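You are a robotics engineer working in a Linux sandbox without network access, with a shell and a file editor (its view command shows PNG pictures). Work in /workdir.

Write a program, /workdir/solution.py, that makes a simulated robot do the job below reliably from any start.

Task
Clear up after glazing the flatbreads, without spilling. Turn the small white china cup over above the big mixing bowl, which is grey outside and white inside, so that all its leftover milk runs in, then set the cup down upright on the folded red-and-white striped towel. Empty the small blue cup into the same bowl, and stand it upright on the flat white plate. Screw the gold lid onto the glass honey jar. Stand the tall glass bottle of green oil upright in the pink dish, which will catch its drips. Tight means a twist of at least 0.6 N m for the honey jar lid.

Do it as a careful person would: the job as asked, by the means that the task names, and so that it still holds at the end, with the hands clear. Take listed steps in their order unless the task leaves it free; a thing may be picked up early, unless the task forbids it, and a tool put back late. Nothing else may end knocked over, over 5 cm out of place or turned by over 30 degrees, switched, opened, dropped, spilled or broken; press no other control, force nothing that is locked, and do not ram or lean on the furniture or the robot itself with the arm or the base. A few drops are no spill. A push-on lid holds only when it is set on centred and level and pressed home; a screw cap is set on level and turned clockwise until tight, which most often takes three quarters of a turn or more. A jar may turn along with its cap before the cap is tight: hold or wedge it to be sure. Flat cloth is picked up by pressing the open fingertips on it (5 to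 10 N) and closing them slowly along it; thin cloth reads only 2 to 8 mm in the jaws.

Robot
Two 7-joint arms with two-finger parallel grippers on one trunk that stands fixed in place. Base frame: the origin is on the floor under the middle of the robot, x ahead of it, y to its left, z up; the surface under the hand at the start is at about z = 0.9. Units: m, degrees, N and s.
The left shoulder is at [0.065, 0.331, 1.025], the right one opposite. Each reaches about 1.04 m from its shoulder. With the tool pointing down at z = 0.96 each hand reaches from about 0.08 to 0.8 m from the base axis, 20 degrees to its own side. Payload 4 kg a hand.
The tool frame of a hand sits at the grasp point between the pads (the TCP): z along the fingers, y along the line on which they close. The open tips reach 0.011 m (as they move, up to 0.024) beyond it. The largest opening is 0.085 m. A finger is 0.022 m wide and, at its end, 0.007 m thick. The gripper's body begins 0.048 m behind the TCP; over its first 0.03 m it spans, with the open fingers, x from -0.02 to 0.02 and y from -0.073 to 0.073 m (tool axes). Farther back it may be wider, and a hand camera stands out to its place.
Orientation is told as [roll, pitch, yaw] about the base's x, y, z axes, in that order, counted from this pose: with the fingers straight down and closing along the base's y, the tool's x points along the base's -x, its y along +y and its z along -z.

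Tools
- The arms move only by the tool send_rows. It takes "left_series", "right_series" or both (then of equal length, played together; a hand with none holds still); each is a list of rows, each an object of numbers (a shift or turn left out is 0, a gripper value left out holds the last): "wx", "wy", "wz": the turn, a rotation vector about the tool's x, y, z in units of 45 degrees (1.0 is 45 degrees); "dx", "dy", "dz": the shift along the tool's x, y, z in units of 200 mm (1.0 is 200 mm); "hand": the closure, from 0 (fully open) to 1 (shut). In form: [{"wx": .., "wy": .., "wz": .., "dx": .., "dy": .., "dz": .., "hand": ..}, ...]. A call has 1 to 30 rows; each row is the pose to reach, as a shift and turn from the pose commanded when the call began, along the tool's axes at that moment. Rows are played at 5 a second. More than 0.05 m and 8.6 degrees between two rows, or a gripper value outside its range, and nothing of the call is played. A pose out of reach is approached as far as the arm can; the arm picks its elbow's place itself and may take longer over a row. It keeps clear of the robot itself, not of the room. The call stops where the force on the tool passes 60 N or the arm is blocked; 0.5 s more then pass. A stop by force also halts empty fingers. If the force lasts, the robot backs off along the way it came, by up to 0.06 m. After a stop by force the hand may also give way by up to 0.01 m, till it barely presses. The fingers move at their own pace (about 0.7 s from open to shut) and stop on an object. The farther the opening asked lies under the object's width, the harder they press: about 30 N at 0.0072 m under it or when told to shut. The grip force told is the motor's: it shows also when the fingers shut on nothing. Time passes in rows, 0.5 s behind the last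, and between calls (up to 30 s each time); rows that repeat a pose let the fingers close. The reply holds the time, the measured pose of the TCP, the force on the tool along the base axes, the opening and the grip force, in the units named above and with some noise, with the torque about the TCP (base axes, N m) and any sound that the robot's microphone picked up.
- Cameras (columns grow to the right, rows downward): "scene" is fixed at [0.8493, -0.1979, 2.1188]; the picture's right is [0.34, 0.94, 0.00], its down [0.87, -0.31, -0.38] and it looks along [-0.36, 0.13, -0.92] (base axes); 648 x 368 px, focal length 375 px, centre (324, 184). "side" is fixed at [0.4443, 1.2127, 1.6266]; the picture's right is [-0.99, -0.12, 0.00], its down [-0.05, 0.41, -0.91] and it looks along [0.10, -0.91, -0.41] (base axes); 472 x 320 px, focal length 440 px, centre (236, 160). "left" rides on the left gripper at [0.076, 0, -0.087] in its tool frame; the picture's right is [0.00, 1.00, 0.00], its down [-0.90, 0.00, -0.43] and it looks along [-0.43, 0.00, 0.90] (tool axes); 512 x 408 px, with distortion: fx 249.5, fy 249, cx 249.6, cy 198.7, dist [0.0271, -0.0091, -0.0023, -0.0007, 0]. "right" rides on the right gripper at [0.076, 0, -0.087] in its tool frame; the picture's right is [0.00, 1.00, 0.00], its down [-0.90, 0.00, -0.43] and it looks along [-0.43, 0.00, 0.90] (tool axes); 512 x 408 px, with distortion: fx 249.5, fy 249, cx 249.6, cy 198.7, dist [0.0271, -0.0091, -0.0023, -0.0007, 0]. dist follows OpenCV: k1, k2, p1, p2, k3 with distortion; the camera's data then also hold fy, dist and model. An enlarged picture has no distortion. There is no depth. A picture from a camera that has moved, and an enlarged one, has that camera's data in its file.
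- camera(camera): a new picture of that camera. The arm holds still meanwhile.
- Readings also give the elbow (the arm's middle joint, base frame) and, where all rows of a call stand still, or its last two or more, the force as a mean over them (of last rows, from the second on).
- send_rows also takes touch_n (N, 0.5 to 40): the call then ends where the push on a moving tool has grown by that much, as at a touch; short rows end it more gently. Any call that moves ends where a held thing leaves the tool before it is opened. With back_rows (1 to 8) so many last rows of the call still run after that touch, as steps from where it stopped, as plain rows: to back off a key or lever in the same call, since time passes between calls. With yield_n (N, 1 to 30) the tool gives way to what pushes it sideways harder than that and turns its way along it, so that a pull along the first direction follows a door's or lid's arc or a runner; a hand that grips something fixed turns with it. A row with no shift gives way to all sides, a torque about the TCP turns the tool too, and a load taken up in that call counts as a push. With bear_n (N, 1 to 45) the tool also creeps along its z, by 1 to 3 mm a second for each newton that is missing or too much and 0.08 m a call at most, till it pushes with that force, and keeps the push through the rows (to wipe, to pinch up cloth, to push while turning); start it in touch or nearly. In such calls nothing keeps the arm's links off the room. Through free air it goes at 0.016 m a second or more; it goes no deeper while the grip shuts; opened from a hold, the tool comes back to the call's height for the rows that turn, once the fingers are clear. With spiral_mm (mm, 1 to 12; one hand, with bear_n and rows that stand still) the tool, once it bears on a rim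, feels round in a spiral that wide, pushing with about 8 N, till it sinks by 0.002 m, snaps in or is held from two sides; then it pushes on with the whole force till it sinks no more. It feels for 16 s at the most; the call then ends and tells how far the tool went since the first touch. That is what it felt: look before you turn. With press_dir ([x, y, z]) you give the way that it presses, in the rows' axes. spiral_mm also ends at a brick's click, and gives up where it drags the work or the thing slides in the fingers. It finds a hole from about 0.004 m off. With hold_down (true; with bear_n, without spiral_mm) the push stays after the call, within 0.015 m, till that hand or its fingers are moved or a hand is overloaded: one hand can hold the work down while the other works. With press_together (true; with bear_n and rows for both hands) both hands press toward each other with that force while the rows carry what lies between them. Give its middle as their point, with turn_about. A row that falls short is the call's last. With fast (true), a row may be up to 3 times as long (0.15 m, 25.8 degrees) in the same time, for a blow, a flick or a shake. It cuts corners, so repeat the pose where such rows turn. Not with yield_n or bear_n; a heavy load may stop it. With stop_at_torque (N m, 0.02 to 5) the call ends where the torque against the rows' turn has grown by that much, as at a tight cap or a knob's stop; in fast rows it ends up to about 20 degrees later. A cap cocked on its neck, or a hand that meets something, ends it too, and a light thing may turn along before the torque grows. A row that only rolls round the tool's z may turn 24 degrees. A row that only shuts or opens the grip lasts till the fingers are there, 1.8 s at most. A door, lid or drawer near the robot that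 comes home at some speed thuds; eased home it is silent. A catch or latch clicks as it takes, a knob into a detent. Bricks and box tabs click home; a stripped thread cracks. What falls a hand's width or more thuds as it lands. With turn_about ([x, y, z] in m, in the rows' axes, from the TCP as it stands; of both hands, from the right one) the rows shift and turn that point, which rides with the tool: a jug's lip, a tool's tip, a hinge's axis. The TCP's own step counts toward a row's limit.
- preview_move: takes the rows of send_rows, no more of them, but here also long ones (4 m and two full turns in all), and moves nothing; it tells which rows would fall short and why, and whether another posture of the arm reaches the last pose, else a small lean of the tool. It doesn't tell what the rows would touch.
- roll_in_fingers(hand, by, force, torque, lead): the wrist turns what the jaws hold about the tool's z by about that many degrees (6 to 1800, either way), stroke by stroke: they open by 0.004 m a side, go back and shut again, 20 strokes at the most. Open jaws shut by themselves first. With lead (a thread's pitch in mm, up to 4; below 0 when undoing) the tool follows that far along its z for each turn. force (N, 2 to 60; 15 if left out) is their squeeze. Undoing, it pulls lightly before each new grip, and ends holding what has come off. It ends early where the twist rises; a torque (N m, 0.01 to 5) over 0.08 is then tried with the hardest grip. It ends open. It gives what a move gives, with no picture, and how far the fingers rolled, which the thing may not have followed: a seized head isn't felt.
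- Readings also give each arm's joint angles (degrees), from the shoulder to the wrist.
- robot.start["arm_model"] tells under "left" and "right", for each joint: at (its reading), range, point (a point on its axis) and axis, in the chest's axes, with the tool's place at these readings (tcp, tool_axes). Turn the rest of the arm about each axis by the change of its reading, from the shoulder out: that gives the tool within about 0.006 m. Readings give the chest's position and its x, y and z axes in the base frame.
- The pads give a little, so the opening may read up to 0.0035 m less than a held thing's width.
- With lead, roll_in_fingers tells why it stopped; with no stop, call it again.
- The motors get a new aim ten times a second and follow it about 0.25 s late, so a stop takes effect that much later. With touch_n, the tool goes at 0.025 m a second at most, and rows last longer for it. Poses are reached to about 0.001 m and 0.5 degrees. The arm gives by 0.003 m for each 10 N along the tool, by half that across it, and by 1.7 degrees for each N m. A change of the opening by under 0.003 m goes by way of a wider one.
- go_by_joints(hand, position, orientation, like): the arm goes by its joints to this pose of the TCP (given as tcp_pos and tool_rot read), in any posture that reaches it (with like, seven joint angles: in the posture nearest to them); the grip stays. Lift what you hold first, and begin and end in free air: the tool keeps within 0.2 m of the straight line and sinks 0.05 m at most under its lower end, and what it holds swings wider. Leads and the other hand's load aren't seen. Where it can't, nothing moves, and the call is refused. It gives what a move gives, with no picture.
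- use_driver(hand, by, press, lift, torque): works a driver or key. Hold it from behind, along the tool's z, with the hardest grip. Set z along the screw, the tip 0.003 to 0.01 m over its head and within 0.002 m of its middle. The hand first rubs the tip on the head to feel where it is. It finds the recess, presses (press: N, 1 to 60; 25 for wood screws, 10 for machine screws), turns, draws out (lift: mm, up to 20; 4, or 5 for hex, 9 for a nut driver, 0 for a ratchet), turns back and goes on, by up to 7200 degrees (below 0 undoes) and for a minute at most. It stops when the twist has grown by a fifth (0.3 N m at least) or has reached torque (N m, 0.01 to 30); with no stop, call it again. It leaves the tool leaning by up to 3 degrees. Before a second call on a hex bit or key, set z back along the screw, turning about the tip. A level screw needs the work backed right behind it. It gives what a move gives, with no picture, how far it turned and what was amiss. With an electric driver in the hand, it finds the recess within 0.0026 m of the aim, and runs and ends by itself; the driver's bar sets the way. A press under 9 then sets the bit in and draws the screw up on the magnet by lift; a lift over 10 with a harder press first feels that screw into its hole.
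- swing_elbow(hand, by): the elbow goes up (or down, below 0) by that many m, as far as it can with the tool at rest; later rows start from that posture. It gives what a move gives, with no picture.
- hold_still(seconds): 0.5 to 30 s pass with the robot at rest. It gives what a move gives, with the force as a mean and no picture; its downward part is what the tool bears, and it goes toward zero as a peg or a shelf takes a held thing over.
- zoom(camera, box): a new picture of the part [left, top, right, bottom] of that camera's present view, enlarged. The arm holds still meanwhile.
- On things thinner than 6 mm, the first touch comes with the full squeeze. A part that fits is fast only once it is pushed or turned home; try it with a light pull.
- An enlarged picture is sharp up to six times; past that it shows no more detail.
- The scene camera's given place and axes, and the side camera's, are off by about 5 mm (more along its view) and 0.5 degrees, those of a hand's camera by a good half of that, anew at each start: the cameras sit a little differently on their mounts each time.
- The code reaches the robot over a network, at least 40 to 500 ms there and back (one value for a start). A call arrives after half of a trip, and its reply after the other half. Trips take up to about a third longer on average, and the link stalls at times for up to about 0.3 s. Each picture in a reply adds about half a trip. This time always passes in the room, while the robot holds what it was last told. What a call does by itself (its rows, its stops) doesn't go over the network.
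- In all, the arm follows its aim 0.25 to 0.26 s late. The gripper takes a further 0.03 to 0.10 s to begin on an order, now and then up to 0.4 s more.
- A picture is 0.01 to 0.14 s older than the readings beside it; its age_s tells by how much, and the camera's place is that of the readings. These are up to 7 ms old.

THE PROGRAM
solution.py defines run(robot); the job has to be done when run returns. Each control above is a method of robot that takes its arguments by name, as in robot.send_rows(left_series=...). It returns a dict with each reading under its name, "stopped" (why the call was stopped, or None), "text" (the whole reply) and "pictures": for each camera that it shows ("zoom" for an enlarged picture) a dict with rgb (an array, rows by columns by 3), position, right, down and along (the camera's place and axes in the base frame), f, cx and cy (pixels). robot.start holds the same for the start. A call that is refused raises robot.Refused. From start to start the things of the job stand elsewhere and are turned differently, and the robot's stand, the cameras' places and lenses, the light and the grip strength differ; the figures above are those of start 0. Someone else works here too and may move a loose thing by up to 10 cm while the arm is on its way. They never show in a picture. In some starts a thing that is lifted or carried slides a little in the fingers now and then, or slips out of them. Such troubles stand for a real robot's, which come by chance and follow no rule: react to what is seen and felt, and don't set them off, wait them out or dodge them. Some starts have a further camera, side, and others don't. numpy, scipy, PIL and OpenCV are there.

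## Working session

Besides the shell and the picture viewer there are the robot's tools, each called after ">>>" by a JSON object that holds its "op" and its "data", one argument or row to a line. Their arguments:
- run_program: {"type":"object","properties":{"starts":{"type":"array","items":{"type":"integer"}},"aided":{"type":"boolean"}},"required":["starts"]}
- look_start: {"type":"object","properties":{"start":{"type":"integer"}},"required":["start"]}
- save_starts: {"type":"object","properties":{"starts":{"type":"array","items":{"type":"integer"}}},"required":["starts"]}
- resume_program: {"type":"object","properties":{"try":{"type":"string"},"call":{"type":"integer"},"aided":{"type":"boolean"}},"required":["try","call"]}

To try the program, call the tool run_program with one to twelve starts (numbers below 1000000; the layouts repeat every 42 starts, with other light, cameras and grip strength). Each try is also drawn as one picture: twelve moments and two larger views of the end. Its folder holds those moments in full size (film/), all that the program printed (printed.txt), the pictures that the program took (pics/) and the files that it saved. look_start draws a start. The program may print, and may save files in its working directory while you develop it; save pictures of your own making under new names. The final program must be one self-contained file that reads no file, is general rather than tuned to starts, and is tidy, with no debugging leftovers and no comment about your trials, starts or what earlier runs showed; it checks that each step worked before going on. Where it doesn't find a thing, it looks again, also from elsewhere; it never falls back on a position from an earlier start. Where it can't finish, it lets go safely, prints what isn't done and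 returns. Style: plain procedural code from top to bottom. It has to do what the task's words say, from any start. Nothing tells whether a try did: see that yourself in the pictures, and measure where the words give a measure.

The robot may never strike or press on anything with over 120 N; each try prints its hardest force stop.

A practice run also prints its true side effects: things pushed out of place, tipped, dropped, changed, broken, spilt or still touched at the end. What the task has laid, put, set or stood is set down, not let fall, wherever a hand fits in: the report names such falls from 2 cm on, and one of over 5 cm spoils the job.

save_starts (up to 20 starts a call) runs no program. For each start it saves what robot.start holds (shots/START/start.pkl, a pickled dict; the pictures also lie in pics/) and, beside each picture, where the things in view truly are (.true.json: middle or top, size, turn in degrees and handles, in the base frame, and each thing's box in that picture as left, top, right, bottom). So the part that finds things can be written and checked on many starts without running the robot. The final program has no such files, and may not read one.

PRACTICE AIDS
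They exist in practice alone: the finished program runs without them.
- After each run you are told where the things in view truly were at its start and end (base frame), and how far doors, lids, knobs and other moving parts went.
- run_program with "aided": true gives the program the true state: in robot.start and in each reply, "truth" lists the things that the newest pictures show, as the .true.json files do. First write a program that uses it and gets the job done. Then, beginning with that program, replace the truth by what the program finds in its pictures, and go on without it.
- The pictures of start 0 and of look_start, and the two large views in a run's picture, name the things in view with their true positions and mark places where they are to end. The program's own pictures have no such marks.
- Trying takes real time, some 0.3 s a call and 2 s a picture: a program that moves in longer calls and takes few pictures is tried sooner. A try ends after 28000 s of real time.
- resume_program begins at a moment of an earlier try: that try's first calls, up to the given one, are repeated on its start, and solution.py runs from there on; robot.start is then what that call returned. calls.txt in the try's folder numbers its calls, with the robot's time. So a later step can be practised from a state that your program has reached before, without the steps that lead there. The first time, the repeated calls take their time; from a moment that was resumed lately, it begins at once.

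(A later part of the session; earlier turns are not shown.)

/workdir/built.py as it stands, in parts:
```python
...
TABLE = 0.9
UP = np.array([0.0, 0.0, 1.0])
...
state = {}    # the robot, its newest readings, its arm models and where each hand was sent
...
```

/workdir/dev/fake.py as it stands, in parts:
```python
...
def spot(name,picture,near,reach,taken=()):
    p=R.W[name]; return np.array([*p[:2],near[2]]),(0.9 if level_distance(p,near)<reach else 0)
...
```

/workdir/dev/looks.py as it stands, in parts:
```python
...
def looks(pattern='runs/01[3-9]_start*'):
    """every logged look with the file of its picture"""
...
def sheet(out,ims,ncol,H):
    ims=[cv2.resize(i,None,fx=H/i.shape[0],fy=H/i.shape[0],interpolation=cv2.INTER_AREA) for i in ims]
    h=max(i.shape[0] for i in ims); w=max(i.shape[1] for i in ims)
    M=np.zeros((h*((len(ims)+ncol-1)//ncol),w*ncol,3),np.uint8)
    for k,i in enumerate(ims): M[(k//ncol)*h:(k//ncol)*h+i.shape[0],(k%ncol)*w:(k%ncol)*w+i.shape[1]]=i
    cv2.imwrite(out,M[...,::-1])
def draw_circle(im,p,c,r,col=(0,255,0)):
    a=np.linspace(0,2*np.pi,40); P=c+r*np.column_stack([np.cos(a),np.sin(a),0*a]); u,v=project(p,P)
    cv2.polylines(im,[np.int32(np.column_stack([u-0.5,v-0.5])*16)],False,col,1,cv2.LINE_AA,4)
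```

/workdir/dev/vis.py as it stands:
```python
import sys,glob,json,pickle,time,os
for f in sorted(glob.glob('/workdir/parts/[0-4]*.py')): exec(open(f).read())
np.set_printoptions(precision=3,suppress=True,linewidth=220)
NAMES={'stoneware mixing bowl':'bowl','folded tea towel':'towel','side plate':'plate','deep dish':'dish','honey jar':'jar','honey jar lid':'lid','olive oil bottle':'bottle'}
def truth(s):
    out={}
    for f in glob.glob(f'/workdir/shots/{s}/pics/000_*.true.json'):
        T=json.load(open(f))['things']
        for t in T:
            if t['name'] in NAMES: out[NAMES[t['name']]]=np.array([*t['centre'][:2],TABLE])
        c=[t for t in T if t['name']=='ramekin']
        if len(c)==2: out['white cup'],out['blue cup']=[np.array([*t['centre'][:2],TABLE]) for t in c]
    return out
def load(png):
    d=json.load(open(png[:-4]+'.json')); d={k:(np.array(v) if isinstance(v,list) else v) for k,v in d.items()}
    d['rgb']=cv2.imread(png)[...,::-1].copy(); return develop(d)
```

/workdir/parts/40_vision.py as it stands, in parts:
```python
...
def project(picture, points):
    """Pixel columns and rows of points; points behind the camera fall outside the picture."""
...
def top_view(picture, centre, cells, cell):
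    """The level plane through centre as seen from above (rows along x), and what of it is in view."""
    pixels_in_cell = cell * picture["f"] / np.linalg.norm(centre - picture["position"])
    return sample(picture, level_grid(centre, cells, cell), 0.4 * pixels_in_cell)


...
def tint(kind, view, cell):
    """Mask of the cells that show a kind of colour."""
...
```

>>> {"op": "run_program", "data": {
  "starts": [127,128,130,132,133,135,137,139,140,141,142,144]
}}

```text
start 127: the program ran to its end; ended at 396 s after 191 calls; force stops 0; side effects: none; picture: runs/016_start127/film.png
truly, at the start (base frame, m): ramekin middle [0.286, 0.123, 0.923], turned -86.0 degrees; stoneware mixing bowl middle [0.709, -0.246, 0.962], turned -5.0 degrees; folded tea towel middle [0.318, -0.054, 0.908], turned 60.0 degrees; ramekin middle [0.596, 0.16, 0.923], turned 0.0 degrees; side plate middle [0.854, 0.062, 0.91], turned 70.0 degrees; honey jar middle [0.309, -0.288, 0.948], turned 77.0 degrees; olive oil bottle middle [0.68, 0.369, 1.096], turned -110.0 degrees; deep dish middle [0.865, 0.324, 0.92], turned -176.0 degrees; honey jar lid middle [0.244, -0.2, 0.907], turned 180.0 degrees; red dough scraper middle [0.311, 0.366, 0.903], turned -177.0 degrees
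truly, at the end (base frame, m): ramekin middle [0.328, -0.041, 0.94], turned -13.0 degrees; stoneware mixing bowl middle [0.709, -0.246, 0.962], turned -5.0 degrees; folded tea towel middle [0.318, -0.054, 0.908], turned 60.0 degrees; ramekin middle [0.849, 0.062, 0.929], turned -14.0 degrees; side plate middle [0.854, 0.062, 0.91], turned 70.0 degrees; honey jar middle [0.313, -0.284, 0.948], turned 46.0 degrees; olive oil bottle middle [0.852, 0.311, 1.101], turned -154.0 degrees; deep dish middle [0.865, 0.324, 0.92], turned -176.0 degrees; honey jar lid middle [0.313, -0.284, 0.993], turned -70.0 degrees
truly, parts that move: fifth steel cupboard door turns from 0 (shut) to 100 (open) degrees: 0 at the start, 0 to 0 on the way, 0 at the end
Trying to empty the blue cup into the bowl and stand it on the plate: the right hand fell short (stopped in row 10 (right hand): the held thing left the tool; the commanded pose is now the measured one).
All done.

start 128: the program ran to its end; ended at 373 s after 170 calls; force stops 0; side effects: none; picture: runs/016_start128/film.png
truly, at the start (base frame, m): ramekin middle [0.413, 0.133, 0.923], turned 8.0 degrees; stoneware mixing bowl middle [0.574, -0.184, 0.962], turned -4.0 degrees; folded tea towel middle [0.309, -0.066, 0.908], turned -172.0 degrees; ramekin middle [0.501, 0.312, 0.923], turned -127.0 degrees; side plate middle [0.876, 0.017, 0.91], turned -10.0 degrees; honey jar middle [0.291, -0.462, 0.948], turned 118.0 degrees; olive oil bottle middle [0.656, 0.36, 1.096], turned -77.0 degrees; deep dish middle [0.813, 0.307, 0.92], turned 97.0 degrees; red dough scraper middle [0.347, 0.348, 0.903], turned -177.0 degrees; honey jar lid middle [0.28, -0.218, 0.907], turned 180.0 degrees
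truly, at the end (base frame, m): ramekin middle [0.301, -0.051, 0.94], turned -49.0 degrees; stoneware mixing bowl middle [0.574, -0.184, 0.962], turned -4.0 degrees; folded tea towel middle [0.309, -0.066, 0.908], turned -172.0 degrees; ramekin middle [0.873, 0.023, 0.929], turned -101.0 degrees; side plate middle [0.876, 0.017, 0.91], turned -10.0 degrees; honey jar middle [0.292, -0.464, 0.948], turned 93.0 degrees; olive oil bottle middle [0.813, 0.305, 1.101], turned -74.0 degrees; deep dish middle [0.813, 0.307, 0.92], turned 97.0 degrees; honey jar lid middle [0.292, -0.464, 0.993], turned -180.0 degrees
All done.

start 130: the program ran to its end; ended at 368 s after 159 calls; force stops 0; side effects: none; picture: runs/016_start130/film.png
truly, at the start (base frame, m): ramekin middle [0.281, 0.215, 0.923], turned 12.0 degrees; stoneware mixing bowl middle [0.54, -0.043, 0.962], turned 175.0 degrees; folded tea towel middle [0.277, -0.035, 0.908], turned -89.0 degrees; ramekin middle [0.531, 0.355, 0.923], turned -114.0 degrees; side plate middle [0.837, 0.046, 0.91], turned 171.0 degrees; honey jar middle [0.417, -0.307, 0.948], turned 130.0 degrees; olive oil bottle middle [0.625, 0.206, 1.096], turned 68.0 degrees; deep dish middle [0.879, 0.27, 0.92], turned 173.0 degrees; honey jar lid middle [0.247, -0.2, 0.907], turned -180.0 degrees; red dough scraper middle [0.314, 0.366, 0.903], turned -177.0 degrees
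truly, at the end (base frame, m): ramekin middle [0.269, -0.029, 0.94], turned -10.0 degrees; stoneware mixing bowl middle [0.54, -0.043, 0.962], turned 175.0 degrees; folded tea towel middle [0.277, -0.035, 0.908], turned -89.0 degrees; ramekin middle [0.837, 0.045, 0.929], turned -63.0 degrees; side plate middle [0.837, 0.046, 0.91], turned 171.0 degrees; honey jar middle [0.418, -0.308, 0.948], turned 101.0 degrees; olive oil bottle middle [0.877, 0.267, 1.101], turned 38.0 degrees; deep dish middle [0.879, 0.27, 0.92], turned 173.0 degrees
All done.

start 132: the program ran to its end; ended at 373 s after 171 calls; force stops 0; side effects: none; picture: runs/016_start132/film.png
truly, at the start (base frame, m): ramekin middle [0.323, 0.294, 0.923], turned -136.0 degrees; stoneware mixing bowl middle [0.728, -0.044, 0.962], turned 88.0 degrees; folded tea towel middle [0.378, 0.096, 0.908], turned 82.0 degrees; ramekin middle [0.566, 0.231, 0.923], turned -46.0 degrees; side plate middle [0.764, 0.226, 0.91], turned -104.0 degrees; honey jar middle [0.31, -0.262, 0.948], turned -84.0 degrees; olive oil bottle middle [0.639, 0.459, 1.096], turned 140.0 degrees; deep dish middle [0.902, 0.451, 0.92], turned -178.0 degrees; honey jar lid middle [0.28, -0.092, 0.907], turned -180.0 degrees
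truly, at the end (base frame, m): ramekin middle [0.384, 0.094, 0.94], turned -110.0 degrees; stoneware mixing bowl middle [0.728, -0.044, 0.962], turned 89.0 degrees; folded tea towel middle [0.378, 0.096, 0.908], turned 82.0 degrees; ramekin middle [0.756, 0.216, 0.929], turned 0.0 degrees; side plate middle [0.764, 0.226, 0.91], turned -104.0 degrees; honey jar middle [0.311, -0.259, 0.948], turned -114.0 degrees; olive oil bottle middle [0.902, 0.443, 1.101], turned 170.0 degrees; deep dish middle [0.902, 0.451, 0.92], turned -178.0 degrees; red dough scraper middle [0.347, 0.474, 0.903], turned -177.0 degrees
truly, parts that move: fifth steel cupboard door turns from 0 (shut) to 100 (open) degrees: 0 at the start, 0 to 0 on the way, 0 at the end
All done.

start 133: the program ran to its end; ended at 368 s after 177 calls; force stops 0; side effects: none; picture: runs/016_start133/film.png
truly, at the start (base frame, m): ramekin middle [0.335, 0.294, 0.923], turned -179.0 degrees; stoneware mixing bowl middle [0.633, -0.172, 0.962], turned 59.0 degrees; folded tea towel middle [0.291, 0.06, 0.908], turned -156.0 degrees; ramekin middle [0.522, 0.236, 0.923], turned -157.0 degrees; side plate middle [0.757, 0.149, 0.91], turned -9.0 degrees; honey jar middle [0.389, -0.319, 0.948], turned -91.0 degrees; olive oil bottle middle [0.634, 0.387, 1.096], turned 129.0 degrees; deep dish middle [0.875, 0.365, 0.92], turned 2.0 degrees; honey jar lid middle [0.243, -0.15, 0.907], turned 180.0 degrees; red dough scraper middle [0.31, 0.416, 0.903], turned -177.0 degrees
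truly, at the end (base frame, m): ramekin middle [0.304, 0.052, 0.94], turned 123.0 degrees; stoneware mixing bowl middle [0.633, -0.172, 0.962], turned 59.0 degrees; folded tea towel middle [0.291, 0.06, 0.908], turned -156.0 degrees; ramekin middle [0.765, 0.153, 0.929], turned -74.0 degrees; side plate middle [0.757, 0.149, 0.91], turned -9.0 degrees; honey jar middle [0.389, -0.318, 0.948], turned -160.0 degrees; olive oil bottle middle [0.873, 0.371, 1.101], turned 160.0 degrees; deep dish middle [0.875, 0.365, 0.92], turned 2.0 degrees; red dough scraper middle [0.31, 0.416, 0.903], turned -177.0 degrees
truly, parts that move: fifth steel cupboard door turns from 0 (shut) to 100 (open) degrees: 0 at the start, 0 to 0 on the way, 0 at the end
All done.

start 135: the program ran to its end; ended at 372 s after 171 calls; force stops 0; side effects: none; picture: runs/016_start135/film.png
truly, at the start (base frame, m): ramekin middle [0.443, 0.222, 0.923], turned -37.0 degrees; stoneware mixing bowl middle [0.776, -0.263, 0.962], turned -6.0 degrees; folded tea towel middle [0.378, 0.007, 0.908], turned 86.0 degrees; ramekin middle [0.566, 0.083, 0.923], turned 42.0 degrees; side plate middle [0.781, 0.117, 0.91], turned 87.0 degrees; honey jar middle [0.417, -0.152, 0.948], turned 154.0 degrees; olive oil bottle middle [0.625, 0.409, 1.096], turned -130.0 degrees; deep dish middle [0.886, 0.347, 0.92], turned 177.0 degrees; honey jar lid middle [0.316, -0.15, 0.907], turned 180.0 degrees
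truly, at the end (base frame, m): ramekin middle [0.37, 0.0, 0.94], turned -27.0 degrees; stoneware mixing bowl middle [0.776, -0.263, 0.962], turned -6.0 degrees; folded tea towel middle [0.378, 0.007, 0.908], turned 86.0 degrees; ramekin middle [0.786, 0.114, 0.929], turned 53.0 degrees; side plate middle [0.781, 0.117, 0.91], turned 87.0 degrees; honey jar middle [0.416, -0.155, 0.948], turned 104.0 degrees; olive oil bottle middle [0.887, 0.345, 1.101], turned -99.0 degrees; deep dish middle [0.886, 0.347, 0.92], turned 177.0 degrees
All done.

start 137: the program ran to its end; ended at 398 s after 213 calls; force stops 0; side effects: none; picture: runs/016_start137/film.png
truly, at the start (base frame, m): ramekin middle [0.25, 0.293, 0.923], turned 16.0 degrees; stoneware mixing bowl middle [0.767, -0.227, 0.962], turned 150.0 degrees; folded tea towel middle [0.29, -0.012, 0.908], turned 128.0 degrees; ramekin middle [0.685, 0.164, 0.923], turned -141.0 degrees; side plate middle [0.873, 0.11, 0.91], turned 180.0 degrees; honey jar middle [0.297, -0.336, 0.948], turned 169.0 degrees; olive oil bottle middle [0.604, 0.335, 1.096], turned 25.0 degrees; deep dish middle [1.016, 0.328, 0.92], turned -1.0 degrees; honey jar lid middle [0.333, -0.2, 0.907], turned 180.0 degrees; red dough scraper middle [0.4, 0.366, 0.903], turned -177.0 degrees
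truly, at the end (base frame, m): ramekin middle [0.304, -0.018, 0.94], turned 83.0 degrees; stoneware mixing bowl middle [0.767, -0.227, 0.962], turned 150.0 degrees; folded tea towel middle [0.29, -0.012, 0.908], turned 128.0 degrees; ramekin middle [0.872, 0.109, 0.929], turned -109.0 degrees; side plate middle [0.873, 0.11, 0.91], turned 180.0 degrees; honey jar middle [0.298, -0.335, 0.948], turned 138.0 degrees; olive oil bottle middle [1.01, 0.323, 1.101], turned 72.0 degrees; deep dish middle [1.017, 0.327, 0.92], turned 4.0 degrees; honey jar lid middle [0.298, -0.335, 0.993], turned -131.0 degrees
All done.

start 139: the program ran to its end; ended at 416 s after 193 calls; force stops 0; side effects: none; picture: runs/016_start139/film.png
truly, at the start (base frame, m): ramekin middle [0.324, 0.202, 0.923], turned -154.0 degrees; stoneware mixing bowl middle [0.574, -0.203, 0.962], turned -90.0 degrees; folded tea towel middle [0.277, -0.043, 0.908], turned -174.0 degrees; ramekin middle [0.532, 0.417, 0.923], turned -64.0 degrees; side plate middle [0.852, -0.05, 0.91], turned -31.0 degrees; honey jar middle [0.309, -0.381, 0.948], turned 98.0 degrees; olive oil bottle middle [0.657, 0.366, 1.096], turned -170.0 degrees; deep dish middle [0.934, 0.2, 0.92], turned 37.0 degrees; honey jar lid middle [0.24, -0.2, 0.907], turned 180.0 degrees; red dough scraper middle [0.307, 0.366, 0.903], turned -177.0 degrees
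truly, at the end (base frame, m): ramekin middle [0.286, -0.031, 0.94], turned 175.0 degrees; stoneware mixing bowl middle [0.574, -0.203, 0.962], turned -90.0 degrees; folded tea towel middle [0.277, -0.043, 0.908], turned -174.0 degrees; ramekin middle [0.857, -0.052, 0.929], turned -102.0 degrees; side plate middle [0.852, -0.05, 0.91], turned -31.0 degrees; honey jar middle [0.312, -0.384, 0.948], turned 56.0 degrees; olive oil bottle middle [0.929, 0.198, 1.101], turned -157.0 degrees; deep dish middle [0.932, 0.202, 0.92], turned 38.0 degrees; honey jar lid middle [0.312, -0.384, 0.993], turned 152.0 degrees
All done.

start 140: the program ran to its end; ended at 387 s after 174 calls; force stops 0; side effects: none; picture: runs/016_start140/film.png
truly, at the start (base frame, m): ramekin middle [0.243, 0.218, 0.923], turned -30.0 degrees; stoneware mixing bowl middle [0.802, -0.134, 0.962], turned 155.0 degrees; folded tea towel middle [0.439, -0.06, 0.908], turned -79.0 degrees; ramekin middle [0.403, 0.259, 0.923], turned -17.0 degrees; side plate middle [0.612, 0.263, 0.91], turned 90.0 degrees; honey jar middle [0.248, -0.334, 0.948], turned -18.0 degrees; olive oil bottle middle [0.599, 0.453, 1.096], turned 27.0 degrees; deep dish middle [0.854, 0.377, 0.92], turned -66.0 degrees; honey jar lid middle [0.28, -0.155, 0.907], turned -180.0 degrees; red dough scraper middle [0.347, 0.411, 0.903], turned -177.0 degrees
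truly, at the end (base frame, m): ramekin middle [0.429, -0.065, 0.94], turned 12.0 degrees; stoneware mixing bowl middle [0.802, -0.134, 0.962], turned 155.0 degrees; folded tea towel middle [0.439, -0.06, 0.908], turned -79.0 degrees; ramekin middle [0.614, 0.258, 0.929], turned -29.0 degrees; side plate middle [0.612, 0.263, 0.91], turned 90.0 degrees; honey jar middle [0.249, -0.334, 0.948], turned -49.0 degrees; olive oil bottle middle [0.853, 0.367, 1.101], turned -18.0 degrees; deep dish middle [0.854, 0.377, 0.92], turned -66.0 degrees; honey jar lid middle [0.249, -0.334, 0.993], turned -131.0 degrees
truly, parts that move: fifth steel cupboard door turns from 0 (shut) to 100 (open) degrees: 0 at the start, 0 to 0 on the way, 0 at the end
All done.

start 141: the program ran to its end; ended at 475 s after 212 calls; force stops 0; side effects: none; picture: runs/016_start141/film.png
truly, at the start (base frame, m): ramekin middle [0.363, 0.238, 0.923], turned 44.0 degrees; stoneware mixing bowl middle [0.695, -0.231, 0.962], turned 129.0 degrees; folded tea towel middle [0.379, -0.016, 0.908], turned -161.0 degrees; ramekin middle [0.535, 0.269, 0.923], turned 75.0 degrees; side plate middle [0.82, 0.122, 0.91], turned 180.0 degrees; honey jar middle [0.308, -0.498, 0.948], turned -123.0 degrees; olive oil bottle middle [0.706, 0.318, 1.096], turned 113.0 degrees; deep dish middle [0.899, 0.343, 0.92], turned 13.0 degrees; red dough scraper middle [0.347, 0.378, 0.903], turned -177.0 degrees; honey jar lid middle [0.28, -0.188, 0.907], turned 180.0 degrees
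truly, at the end (base frame, m): ramekin middle [0.38, -0.004, 0.94], turned 89.0 degrees; stoneware mixing bowl middle [0.695, -0.231, 0.962], turned 129.0 degrees; folded tea towel middle [0.379, -0.016, 0.908], turned -161.0 degrees; ramekin middle [0.809, 0.129, 0.929], turned 163.0 degrees; side plate middle [0.82, 0.122, 0.91], turned 180.0 degrees; honey jar middle [0.31, -0.496, 0.948], turned -156.0 degrees; olive oil bottle middle [0.896, 0.334, 1.101], turned 155.0 degrees; deep dish middle [0.9, 0.331, 0.92], turned 11.0 degrees; honey jar lid middle [0.31, -0.496, 0.993], turned -152.0 degrees
truly, parts that move: fifth steel cupboard door turns from 0 (shut) to 100 (open) degrees: 0 at the start, 0 to 0 on the way, 0 at the end
Trying to empty the white cup into the bowl and stand it on the towel: the fingers came down on the white cup.
Trying to empty the white cup into the bowl and stand it on the towel: the fingers came down on the white cup.
Trying to empty the white cup into the bowl and stand it on the towel: the fingers came down on the white cup.
All done.

start 142: the program ran to its end; ended at 345 s after 188 calls; force stops 0; side effects: none; picture: runs/016_start142/film.png
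truly, at the start (base frame, m): ramekin middle [0.501, 0.06, 0.923], turned -102.0 degrees; stoneware mixing bowl middle [0.666, -0.435, 0.962], turned -93.0 degrees; folded tea towel middle [0.292, 0.017, 0.908], turned -113.0 degrees; ramekin middle [0.652, 0.056, 0.923], turned 15.0 degrees; side plate middle [0.884, -0.131, 0.91], turned -175.0 degrees; honey jar middle [0.437, -0.497, 0.948], turned -155.0 degrees; olive oil bottle middle [0.619, 0.318, 1.096], turned 33.0 degrees; deep dish middle [0.894, 0.179, 0.92], turned -112.0 degrees; red dough scraper middle [0.347, 0.224, 0.903], turned -177.0 degrees; honey jar lid middle [0.28, -0.342, 0.907], turned 180.0 degrees
truly, at the end (base frame, m): ramekin middle [0.291, 0.019, 0.94], turned -24.0 degrees; stoneware mixing bowl middle [0.666, -0.435, 0.962], turned -93.0 degrees; folded tea towel middle [0.292, 0.017, 0.908], turned -113.0 degrees; ramekin middle [0.877, -0.14, 0.929], turned 3.0 degrees; side plate middle [0.884, -0.131, 0.91], turned -175.0 degrees; honey jar middle [0.438, -0.499, 0.948], turned 150.0 degrees; olive oil bottle middle [0.889, 0.168, 1.101], turned 63.0 degrees; deep dish middle [0.894, 0.179, 0.92], turned -112.0 degrees; honey jar lid middle [0.438, -0.499, 0.993], turned 170.0 degrees
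All done.

start 144: the program ran to its end; ended at 320 s after 172 calls; force stops 0; side effects: none; picture: runs/016_start144/film.png
truly, at the start (base frame, m): ramekin middle [0.254, 0.102, 0.923], turned 44.0 degrees; stoneware mixing bowl middle [0.759, -0.217, 0.962], turned 149.0 degrees; folded tea towel middle [0.362, -0.071, 0.908], turned 90.0 degrees; ramekin middle [0.506, 0.238, 0.923], turned 144.0 degrees; side plate middle [0.82, 0.094, 0.91], turned 180.0 degrees; honey jar middle [0.539, -0.446, 0.948], turned 2.0 degrees; olive oil bottle middle [0.657, 0.305, 1.096], turned 116.0 degrees; deep dish middle [0.82, 0.304, 0.92], turned 180.0 degrees; red dough scraper middle [0.347, 0.35, 0.903], turned -177.0 degrees; honey jar lid middle [0.28, -0.216, 0.907], turned 180.0 degrees
truly, at the end (base frame, m): ramekin middle [0.362, -0.075, 0.94], turned 81.0 degrees; stoneware mixing bowl middle [0.759, -0.217, 0.962], turned 149.0 degrees; folded tea towel middle [0.362, -0.071, 0.908], turned 90.0 degrees; ramekin middle [0.823, 0.083, 0.929], turned 116.0 degrees; side plate middle [0.82, 0.094, 0.91], turned 180.0 degrees; honey jar middle [0.539, -0.449, 0.948], turned -27.0 degrees; olive oil bottle middle [0.814, 0.302, 1.101], turned 101.0 degrees; deep dish middle [0.82, 0.304, 0.92], turned 180.0 degrees
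All done.
```

```bash
cd /workdir; cut -c1-170 runs/016_start141/calls.txt | sed -n 20,75p; ls runs/016_start141/pics | sed -n 1,70p | grep png | tr '\n' ' '
```

```text
20 31.4 s zoom
21 32.0 s camera
22 32.7 s zoom
23 33.3 s zoom
24 34.8 s zoom
25 35.3 s zoom
26 36.0 s zoom
27 47.6 s go_by_joints
28 50.7 s go_by_joints
29 51.0 s camera
30 51.8 s zoom
31 54.2 s send_rows
32 56.5 s send_rows
33 58.4 s send_rows
34 59.8 s send_rows
35 60.9 s send_rows
36 63.9 s go_by_joints
37 67.1 s go_by_joints
38 67.4 s zoom
39 68.9 s zoom
40 69.5 s zoom
41 70.1 s zoom
42 81.5 s go_by_joints
43 84.6 s go_by_joints
44 84.9 s camera
45 85.6 s zoom
46 88.1 s send_rows
47 90.3 s send_rows
48 92.2 s send_rows
49 93.8 s send_rows
50 94.9 s send_rows
51 98.2 s go_by_joints
52 101.4 s go_by_joints
53 101.8 s zoom
54 103.1 s zoom
55 103.7 s zoom
56 104.3 s zoom
57 115.7 s go_by_joints
58 118.7 s go_by_joints
59 119.1 s camera
60 119.8 s zoom
61 122.0 s send_rows
62 124.4 s send_rows
63 126.2 s send_rows
64 127.6 s send_rows
65 128.7 s send_rows
66 131.9 s go_by_joints
67 134.9 s go_by_joints
68 135.3 s zoom
69 136.7 s zoom
70 137.3 s zoom
71 138.0 s zoom
72 151.1 s go_by_joints
73 151.4 s camera
74 153.7 s send_rows
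75 156.2 s send_rows
000_left.png 000_right.png 000_scene.png 000_side.png 006_scene.png 007_scene.png 008_zoom.png 009_scene.png 010_zoom.png 011_scene.png 012_zoom.png 013_scene.png 014_zoom.png 015_scene.png 016_zoom.png 017_scene.png 018_zoom.png 019_scene.png 020_zoom.png 021_scene.png 022_zoom.png 023_scene.png 024_zoom.png 025_zoom.png 026_zoom.png 027_zoom.png 028_zoom.png 032_right.png 033_zoom.png 044_zoom.png 045_zoom.png 046_zoom.png 047_zoom.png 051_right.png 052_zoom.png 
```

View /workdir/runs/016_start141/film.png

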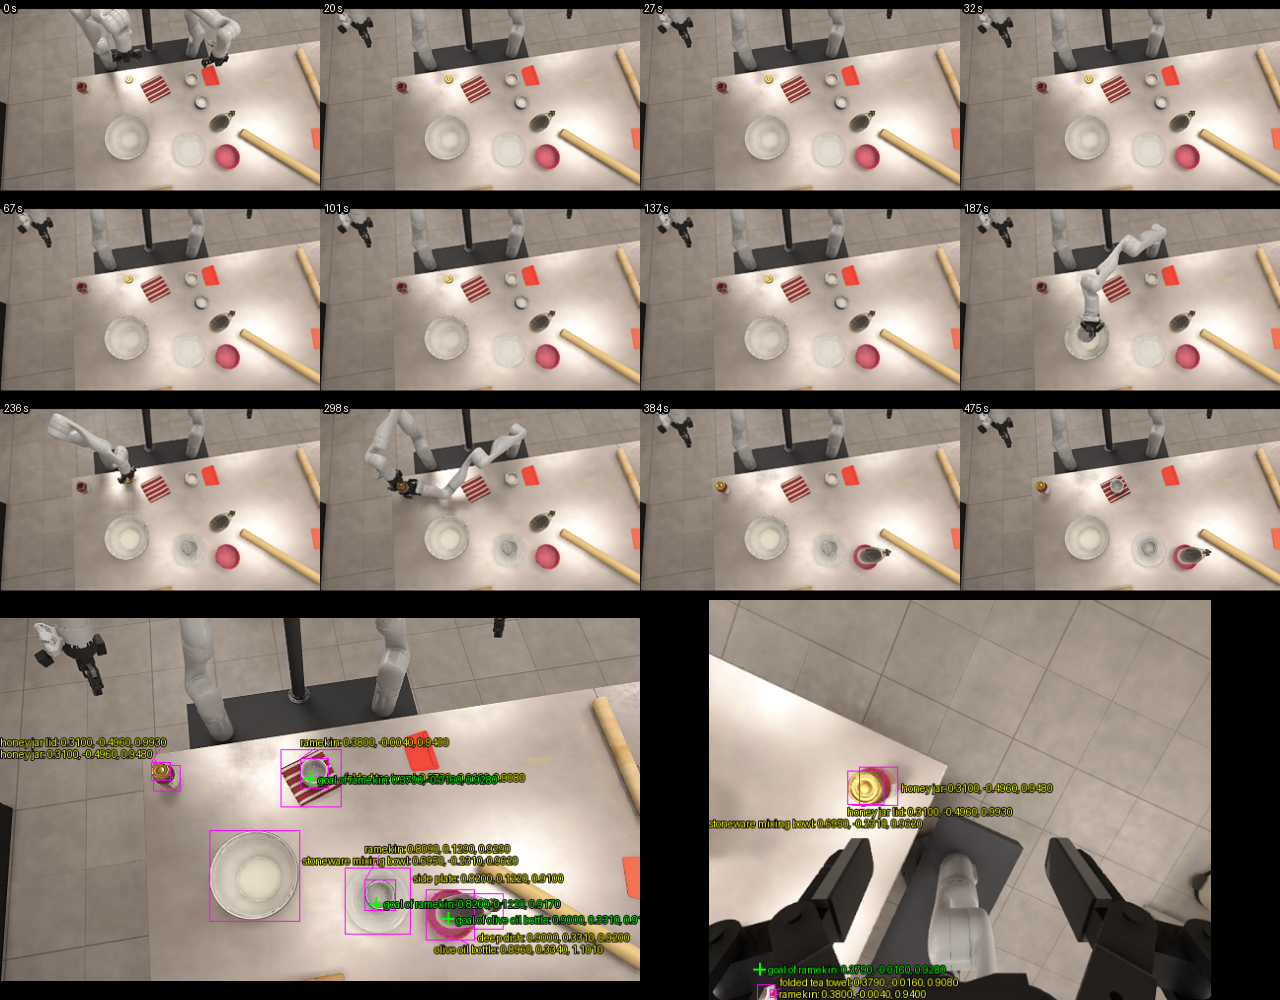

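```bash
cd /workdir; python3 - <<'EOF'
exec(open('/workdir/dev/looks.py').read())
state['done']=set()
R='runs/016_start141/pics/'
t=np.array([0.363,0.238,TABLE])
ims=[]
for f in sorted(glob.glob(R+'*_right.png')+glob.glob(R+'*_left.png'))[2:]:
    p=load(f); u,v=project(p,t+0.045*UP)
    if 0<u<512 and 0<v<408 and np.linalg.norm(p['position']-t)<0.35:
        pl,sc=spot('white cup',p,t,0.05); print(f,(pl-t)*1000,round(sc,2))
        im=p['rgb'].copy(); draw_circle(im,p,t+0.045*UP,0.047); ims.append(im)
        view,seen=top_view(p,t+0.046*UP,50,0.001); c=view[30:70,30:70].reshape(-1,3)
        print('   rel colour',np.percentile(c,[10,50,90],axis=0).round(2).tolist(),'pale',tint('pale',view,0.001)[25:75,25:75].mean())
sheet('v/a.png',[ims[0],ims[-1]],2,408)
EOF
```

```text
runs/016_start141/pics/032_right.png [-23.5  -5.5   0. ] 0.0
   rel colour [[0.32, 0.28, 0.24], [0.42, 0.38, 0.33], [0.44, 0.4, 0.36]] pale 0.0
runs/016_start141/pics/051_right.png [-23.5  -5.5   0. ] 0.0
   rel colour [[0.28, 0.24, 0.21], [0.39, 0.35, 0.3], [0.42, 0.38, 0.33]] pale 0.0
runs/016_start141/pics/070_right.png [-23.5  -5.5   0. ] 0.0
   rel colour [[0.29, 0.25, 0.22], [0.38, 0.34, 0.3], [0.4, 0.36, 0.32]] pale 0.0
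runs/016_start141/pics/212_right.png [-23.5  -5.5   0. ] 0.0
   rel colour [[0.33, 0.29, 0.25], [0.42, 0.38, 0.33], [0.43, 0.39, 0.35]] pale 0.0
```

View /workdir/v/a.png

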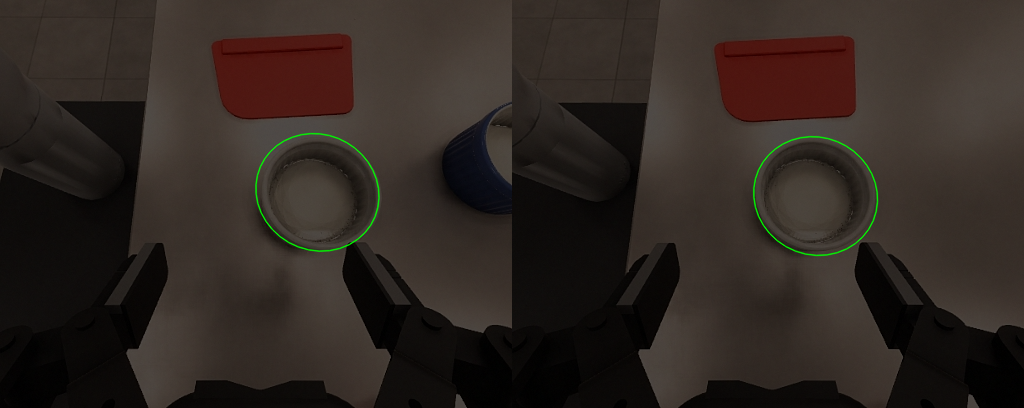

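```bash
cd /workdir; cat > dev/t_expo.py <<'EOF'
import glob,cv2,numpy as np,collections,os
D=collections.defaultdict(list)
for run in glob.glob('runs/01[2-9]_start*')+glob.glob('shots/*'):
    for cam in('left','right','scene'):
        fs=sorted(glob.glob(run+f'/pics/*_{cam}.png'))
        if cam=='scene': fs=fs[:2]
        for f in fs[:6]:
            im=cv2.imread(f)[::4,::4,::-1].reshape(-1,3).astype(float)
            g=im[im.min(1)>0.62*im.max(1)]
            D[cam=='scene'].append((np.percentile(im.mean(1),75).round(),np.percentile(im.mean(1),97).round(),(im.max(1)>=250).mean().round(2),round(len(g)/len(im),2),f))
for k,v in D.items():
    print('scene' if k else 'hand',len(v),np.percentile([x[0] for x in v],[0,1,5,25,50,75,95,100]))
    for x in sorted(v)[:8]+sorted(v,key=lambda x:-x[2])[:4]+sorted(v,key=lambda x:x[3])[:4]: print('  ',*x)
EOF
python3 dev/t_expo.py; cut -c1-150 runs/016_start127/calls.txt | sed -n 58,90p | tr '\n' ';'
```

```text
hand 477 [ 50.    57.52 162.8  183.   195.   208.   227.   253.  ]
   50.0 63.0 0.0 0.82 runs/016_start141/pics/000_right.png
   50.0 70.0 0.0 0.86 runs/016_start141/pics/124_right.png
   51.0 61.0 0.0 0.86 runs/016_start141/pics/070_right.png
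   52.0 72.0 0.0 0.86 runs/016_start141/pics/123_right.png
   56.0 68.0 0.0 0.87 runs/016_start141/pics/051_right.png
   58.0 69.0 0.0 0.87 runs/016_start141/pics/032_right.png
   139.0 193.0 0.01 0.96 runs/016_start142/pics/118_right.png
   139.0 194.0 0.01 0.96 runs/016_start142/pics/119_right.png
   253.0 255.0 0.44 0.92 shots/7/pics/000_left.png
   207.0 240.0 0.37 0.53 shots/18/pics/000_left.png
   241.0 255.0 0.36 0.92 shots/22/pics/000_left.png
   216.0 249.0 0.35 0.75 runs/012_start11/pics/000_right.png
   207.0 240.0 0.37 0.53 shots/18/pics/000_left.png
   216.0 249.0 0.35 0.75 runs/012_start11/pics/000_right.png
   216.0 249.0 0.35 0.75 shots/11/pics/000_right.png
   161.0 196.0 0.0 0.79 runs/012_start59/pics/016_left.png
scene 144 [152.   157.86 170.   182.   188.   197.   222.1  232.  ]
   152.0 204.0 0.0 0.96 shots/56/pics/000_scene.png
   157.0 222.0 0.0 0.97 runs/014_start117/pics/000_scene.png
   159.0 222.0 0.0 0.97 runs/014_start117/pics/006_scene.png
   167.0 233.0 0.01 0.98 runs/014_start84/pics/000_scene.png
   169.0 219.0 0.0 0.95 shots/18/pics/000_scene.png
   169.0 234.0 0.01 0.97 shots/52/pics/000_scene.png
   170.0 217.0 0.01 0.93 shots/41/pics/000_scene.png
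   170.0 225.0 0.0 0.98 runs/012_start59/pics/006_scene.png
   226.0 255.0 0.28 0.94 runs/015_start96/pics/000_scene.png
   226.0 255.0 0.28 0.94 runs/014_start96/pics/000_scene.png
   225.0 254.0 0.27 0.94 runs/015_start96/pics/006_scene.png
   225.0 254.0 0.27 0.94 runs/014_start96/pics/006_scene.png
   189.0 239.0 0.15 0.9 runs/013_start3/pics/000_scene.png
   190.0 238.0 0.15 0.9 runs/013_start3/pics/005_scene.png
   189.0 239.0 0.15 0.9 shots/3/pics/000_scene.png
   183.0 237.0 0.08 0.92 runs/014_start111/pics/000_scene.png
58 104.7 s zoom;59 114.8 s go_by_joints;60 117.5 s go_by_joints;61 117.6 s camera;62 119.6 s send_rows;63 121.9 s send_rows;64 123.2 s send_rows;65 126.0 s send_rows;66 127.3 s send_rows;67 129.0 s send_rows;68 130.3 s send_rows;69 131.2 s send_rows;70 134.0 s go_by_joints;71 136.7 s go_by_joints;72 136.8 s zoom;73 137.9 s zoom;74 138.3 s zoom;75 138.8 s zoom;76 149.4 s go_by_joints;77 152.8 s go_by_joints;78 153.0 s camera;79 155.1 s send_rows;80 157.4 s send_rows;81 158.7 s send_rows;82 163.2 s send_rows;83 168.0 s send_rows;84 168.2 s zoom;85 170.9 s send_rows;86 171.1 s zoom;87 175.4 s send_rows;88 180.1 s send_rows;89 182.8 s hold_still;90 188.3 s send_rows;
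```

View /workdir/runs/016_start127/film.png

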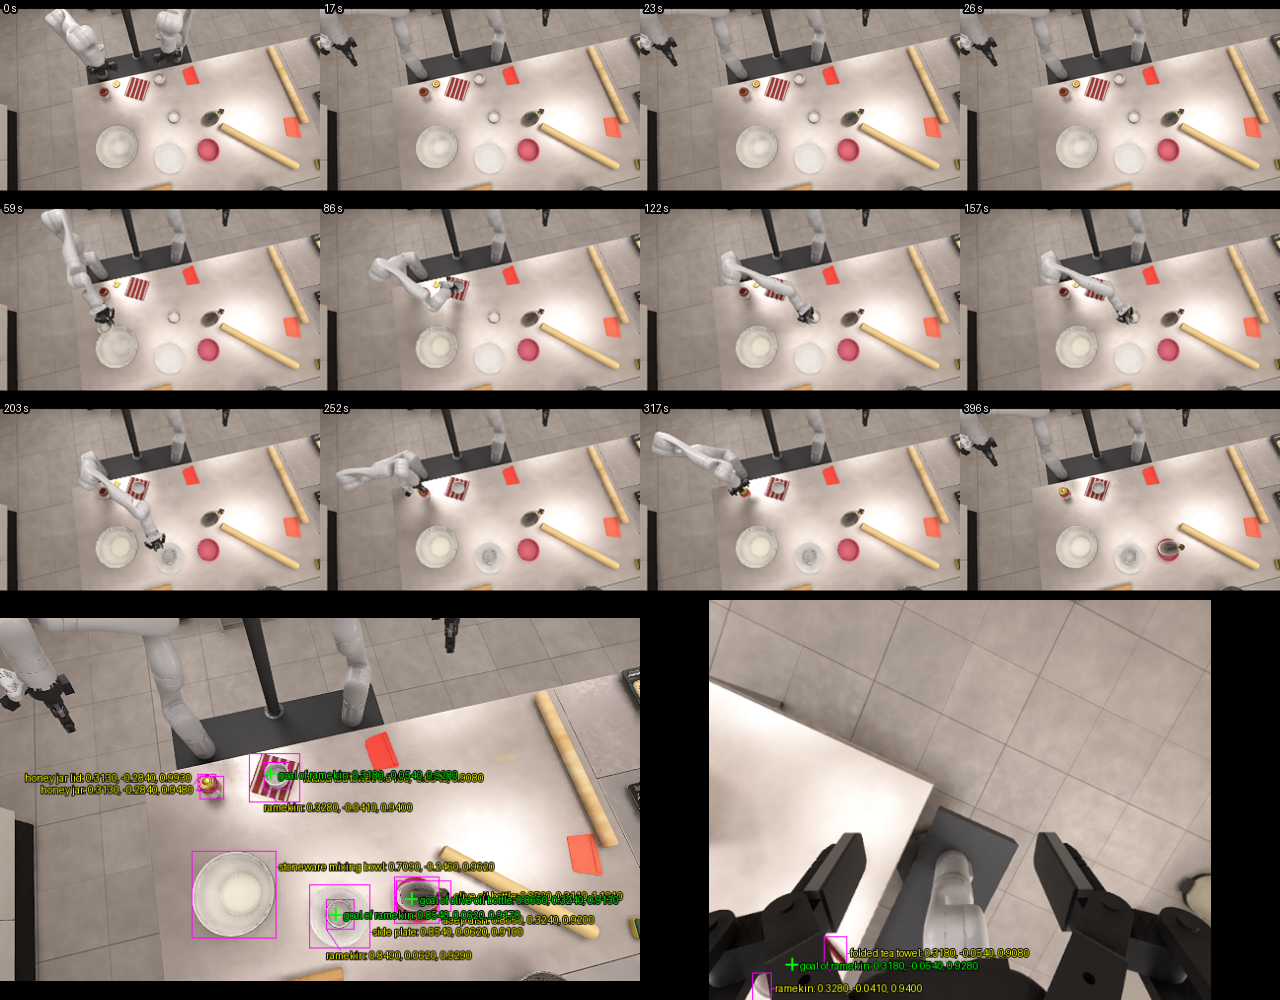

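>>> {"op": "save_starts", "data": {
  "starts": [5000,5001,5002,5003,5004,5005,5006,5007,5008,5009,5010,5011,5012,5013,5014,5015,5016,5017,5018,5019]
}}

```text
shots/5000: start.pkl, pics/000_scene.true.json, pics/000_right.true.json, pics/000_left.true.json, pics/000_side.true.json
shots/5001: start.pkl, pics/000_scene.true.json, pics/000_right.true.json, pics/000_left.true.json, pics/000_side.true.json
shots/5002: start.pkl, pics/000_scene.true.json, pics/000_right.true.json, pics/000_left.true.json, pics/000_side.true.json
shots/5003: start.pkl, pics/000_scene.true.json, pics/000_right.true.json, pics/000_left.true.json, pics/000_side.true.json
shots/5004: start.pkl, pics/000_scene.true.json, pics/000_right.true.json, pics/000_left.true.json, pics/000_side.true.json
shots/5005: start.pkl, pics/000_scene.true.json, pics/000_right.true.json, pics/000_left.true.json, pics/000_side.true.json
shots/5006: start.pkl, pics/000_scene.true.json, pics/000_right.true.json, pics/000_left.true.json, pics/000_side.true.json
shots/5007: start.pkl, pics/000_scene.true.json, pics/000_right.true.json, pics/000_left.true.json, pics/000_side.true.json
shots/5008: start.pkl, pics/000_scene.true.json, pics/000_right.true.json, pics/000_left.true.json, pics/000_side.true.json
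shots/5009: start.pkl, pics/000_scene.true.json, pics/000_right.true.json, pics/000_left.true.json, pics/000_side.true.json
shots/5010: start.pkl, pics/000_scene.true.json, pics/000_right.true.json, pics/000_left.true.json, pics/000_side.true.json
shots/5011: start.pkl, pics/000_scene.true.json, pics/000_right.true.json, pics/000_left.true.json, pics/000_side.true.json
shots/5012: start.pkl, pics/000_scene.true.json, pics/000_right.true.json, pics/000_left.true.json, pics/000_side.true.json
shots/5013: start.pkl, pics/000_scene.true.json, pics/000_right.true.json, pics/000_left.true.json, pics/000_side.true.json
shots/5014: start.pkl, pics/000_scene.true.json, pics/000_right.true.json, pics/000_left.true.json, pics/000_side.true.json
shots/5015: start.pkl, pics/000_scene.true.json, pics/000_right.true.json, pics/000_left.true.json, pics/000_side.true.json
shots/5016: start.pkl, pics/000_scene.true.json, pics/000_right.true.json, pics/000_left.true.json, pics/000_side.true.json
shots/5017: start.pkl, pics/000_scene.true.json, pics/000_right.true.json, pics/000_left.true.json, pics/000_side.true.json
shots/5018: start.pkl, pics/000_scene.true.json, pics/000_right.true.json, pics/000_left.true.json, pics/000_side.true.json
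shots/5019: start.pkl, pics/000_scene.true.json, pics/000_right.true.json, pics/000_left.true.json, pics/000_side.true.json
```

>>> {"op": "save_starts", "data": {
  "starts": [5020,5021,5022,5023,5024,5025,5026,5027,5028,5029,5030,5031,5032,5033,5034,5035,5036,5037,5038,5039]
}}

```text
shots/5020: start.pkl, pics/000_scene.true.json, pics/000_right.true.json, pics/000_left.true.json, pics/000_side.true.json
shots/5021: start.pkl, pics/000_scene.true.json, pics/000_right.true.json, pics/000_left.true.json, pics/000_side.true.json
shots/5022: start.pkl, pics/000_scene.true.json, pics/000_right.true.json, pics/000_left.true.json, pics/000_side.true.json
shots/5023: start.pkl, pics/000_scene.true.json, pics/000_right.true.json, pics/000_left.true.json, pics/000_side.true.json
shots/5024: start.pkl, pics/000_scene.true.json, pics/000_right.true.json, pics/000_left.true.json, pics/000_side.true.json
shots/5025: start.pkl, pics/000_scene.true.json, pics/000_right.true.json, pics/000_left.true.json, pics/000_side.true.json
shots/5026: start.pkl, pics/000_scene.true.json, pics/000_right.true.json, pics/000_left.true.json, pics/000_side.true.json
shots/5027: start.pkl, pics/000_scene.true.json, pics/000_right.true.json, pics/000_left.true.json, pics/000_side.true.json
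shots/5028: start.pkl, pics/000_scene.true.json, pics/000_right.true.json, pics/000_left.true.json, pics/000_side.true.json
shots/5029: start.pkl, pics/000_scene.true.json, pics/000_right.true.json, pics/000_left.true.json, pics/000_side.true.json
shots/5030: start.pkl, pics/000_scene.true.json, pics/000_right.true.json, pics/000_left.true.json, pics/000_side.true.json
shots/5031: start.pkl, pics/000_scene.true.json, pics/000_right.true.json, pics/000_left.true.json, pics/000_side.true.json
shots/5032: start.pkl, pics/000_scene.true.json, pics/000_right.true.json, pics/000_left.true.json, pics/000_side.true.json
shots/5033: start.pkl, pics/000_scene.true.json, pics/000_right.true.json, pics/000_left.true.json, pics/000_side.true.json
shots/5034: start.pkl, pics/000_scene.true.json, pics/000_right.true.json, pics/000_left.true.json, pics/000_side.true.json
shots/5035: start.pkl, pics/000_scene.true.json, pics/000_right.true.json, pics/000_left.true.json, pics/000_side.true.json
shots/5036: start.pkl, pics/000_scene.true.json, pics/000_right.true.json, pics/000_left.true.json, pics/000_side.true.json
shots/5037: start.pkl, pics/000_scene.true.json, pics/000_right.true.json, pics/000_left.true.json, pics/000_side.true.json
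shots/5038: start.pkl, pics/000_scene.true.json, pics/000_right.true.json, pics/000_left.true.json, pics/000_side.true.json
shots/5039: start.pkl, pics/000_scene.true.json, pics/000_right.true.json, pics/000_left.true.json, pics/000_side.true.json
```

>>> {"op": "save_starts", "data": {
  "starts": [5040,5041,5042,5043,5044,5045,5046,5047,5048,5049,5050,5051,5052,5053,5054,5055,5056,5057,5058,5059]
}}

```text
shots/5040: start.pkl, pics/000_scene.true.json, pics/000_right.true.json, pics/000_left.true.json, pics/000_side.true.json
shots/5041: start.pkl, pics/000_scene.true.json, pics/000_right.true.json, pics/000_left.true.json, pics/000_side.true.json
shots/5042: start.pkl, pics/000_scene.true.json, pics/000_right.true.json, pics/000_left.true.json, pics/000_side.true.json
shots/5043: start.pkl, pics/000_scene.true.json, pics/000_right.true.json, pics/000_left.true.json, pics/000_side.true.json
shots/5044: start.pkl, pics/000_scene.true.json, pics/000_right.true.json, pics/000_left.true.json, pics/000_side.true.json
shots/5045: start.pkl, pics/000_scene.true.json, pics/000_right.true.json, pics/000_left.true.json, pics/000_side.true.json
shots/5046: start.pkl, pics/000_scene.true.json, pics/000_right.true.json, pics/000_left.true.json, pics/000_side.true.json
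shots/5047: start.pkl, pics/000_scene.true.json, pics/000_right.true.json, pics/000_left.true.json, pics/000_side.true.json
shots/5048: start.pkl, pics/000_scene.true.json, pics/000_right.true.json, pics/000_left.true.json, pics/000_side.true.json
shots/5049: start.pkl, pics/000_scene.true.json, pics/000_right.true.json, pics/000_left.true.json, pics/000_side.true.json
shots/5050: start.pkl, pics/000_scene.true.json, pics/000_right.true.json, pics/000_left.true.json, pics/000_side.true.json
shots/5051: start.pkl, pics/000_scene.true.json, pics/000_right.true.json, pics/000_left.true.json, pics/000_side.true.json
shots/5052: start.pkl, pics/000_scene.true.json, pics/000_right.true.json, pics/000_left.true.json, pics/000_side.true.json
shots/5053: start.pkl, pics/000_scene.true.json, pics/000_right.true.json, pics/000_left.true.json, pics/000_side.true.json
shots/5054: start.pkl, pics/000_scene.true.json, pics/000_right.true.json, pics/000_left.true.json, pics/000_side.true.json
shots/5055: start.pkl, pics/000_scene.true.json, pics/000_right.true.json, pics/000_left.true.json, pics/000_side.true.json
shots/5056: start.pkl, pics/000_scene.true.json, pics/000_right.true.json, pics/000_left.true.json, pics/000_side.true.json
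shots/5057: start.pkl, pics/000_scene.true.json, pics/000_right.true.json, pics/000_left.true.json, pics/000_side.true.json
shots/5058: start.pkl, pics/000_scene.true.json, pics/000_right.true.json, pics/000_left.true.json, pics/000_side.true.json
shots/5059: start.pkl, pics/000_scene.true.json, pics/000_right.true.json, pics/000_left.true.json, pics/000_side.true.json
```

>>> {"op": "save_starts", "data": {
  "starts": [5060,5061,5062,5063,5064,5065,5066,5067,5068,5069,5070,5071,5072,5073,5074,5075,5076,5077,5078,5079]
}}

```text
shots/5060: start.pkl, pics/000_scene.true.json, pics/000_right.true.json, pics/000_left.true.json, pics/000_side.true.json
shots/5061: start.pkl, pics/000_scene.true.json, pics/000_right.true.json, pics/000_left.true.json, pics/000_side.true.json
shots/5062: start.pkl, pics/000_scene.true.json, pics/000_right.true.json, pics/000_left.true.json, pics/000_side.true.json
shots/5063: start.pkl, pics/000_scene.true.json, pics/000_right.true.json, pics/000_left.true.json, pics/000_side.true.json
shots/5064: start.pkl, pics/000_scene.true.json, pics/000_right.true.json, pics/000_left.true.json, pics/000_side.true.json
shots/5065: start.pkl, pics/000_scene.true.json, pics/000_right.true.json, pics/000_left.true.json, pics/000_side.true.json
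shots/5066: start.pkl, pics/000_scene.true.json, pics/000_right.true.json, pics/000_left.true.json, pics/000_side.true.json
shots/5067: start.pkl, pics/000_scene.true.json, pics/000_right.true.json, pics/000_left.true.json, pics/000_side.true.json
shots/5068: start.pkl, pics/000_scene.true.json, pics/000_right.true.json, pics/000_left.true.json, pics/000_side.true.json
shots/5069: start.pkl, pics/000_scene.true.json, pics/000_right.true.json, pics/000_left.true.json, pics/000_side.true.json
shots/5070: start.pkl, pics/000_scene.true.json, pics/000_right.true.json, pics/000_left.true.json, pics/000_side.true.json
shots/5071: start.pkl, pics/000_scene.true.json, pics/000_right.true.json, pics/000_left.true.json, pics/000_side.true.json
shots/5072: start.pkl, pics/000_scene.true.json, pics/000_right.true.json, pics/000_left.true.json, pics/000_side.true.json
shots/5073: start.pkl, pics/000_scene.true.json, pics/000_right.true.json, pics/000_left.true.json, pics/000_side.true.json
shots/5074: start.pkl, pics/000_scene.true.json, pics/000_right.true.json, pics/000_left.true.json, pics/000_side.true.json
shots/5075: start.pkl, pics/000_scene.true.json, pics/000_right.true.json, pics/000_left.true.json, pics/000_side.true.json
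shots/5076: start.pkl, pics/000_scene.true.json, pics/000_right.true.json, pics/000_left.true.json, pics/000_side.true.json
shots/5077: start.pkl, pics/000_scene.true.json, pics/000_right.true.json, pics/000_left.true.json, pics/000_side.true.json
shots/5078: start.pkl, pics/000_scene.true.json, pics/000_right.true.json, pics/000_left.true.json, pics/000_side.true.json
shots/5079: start.pkl, pics/000_scene.true.json, pics/000_right.true.json, pics/000_left.true.json, pics/000_side.true.json
```

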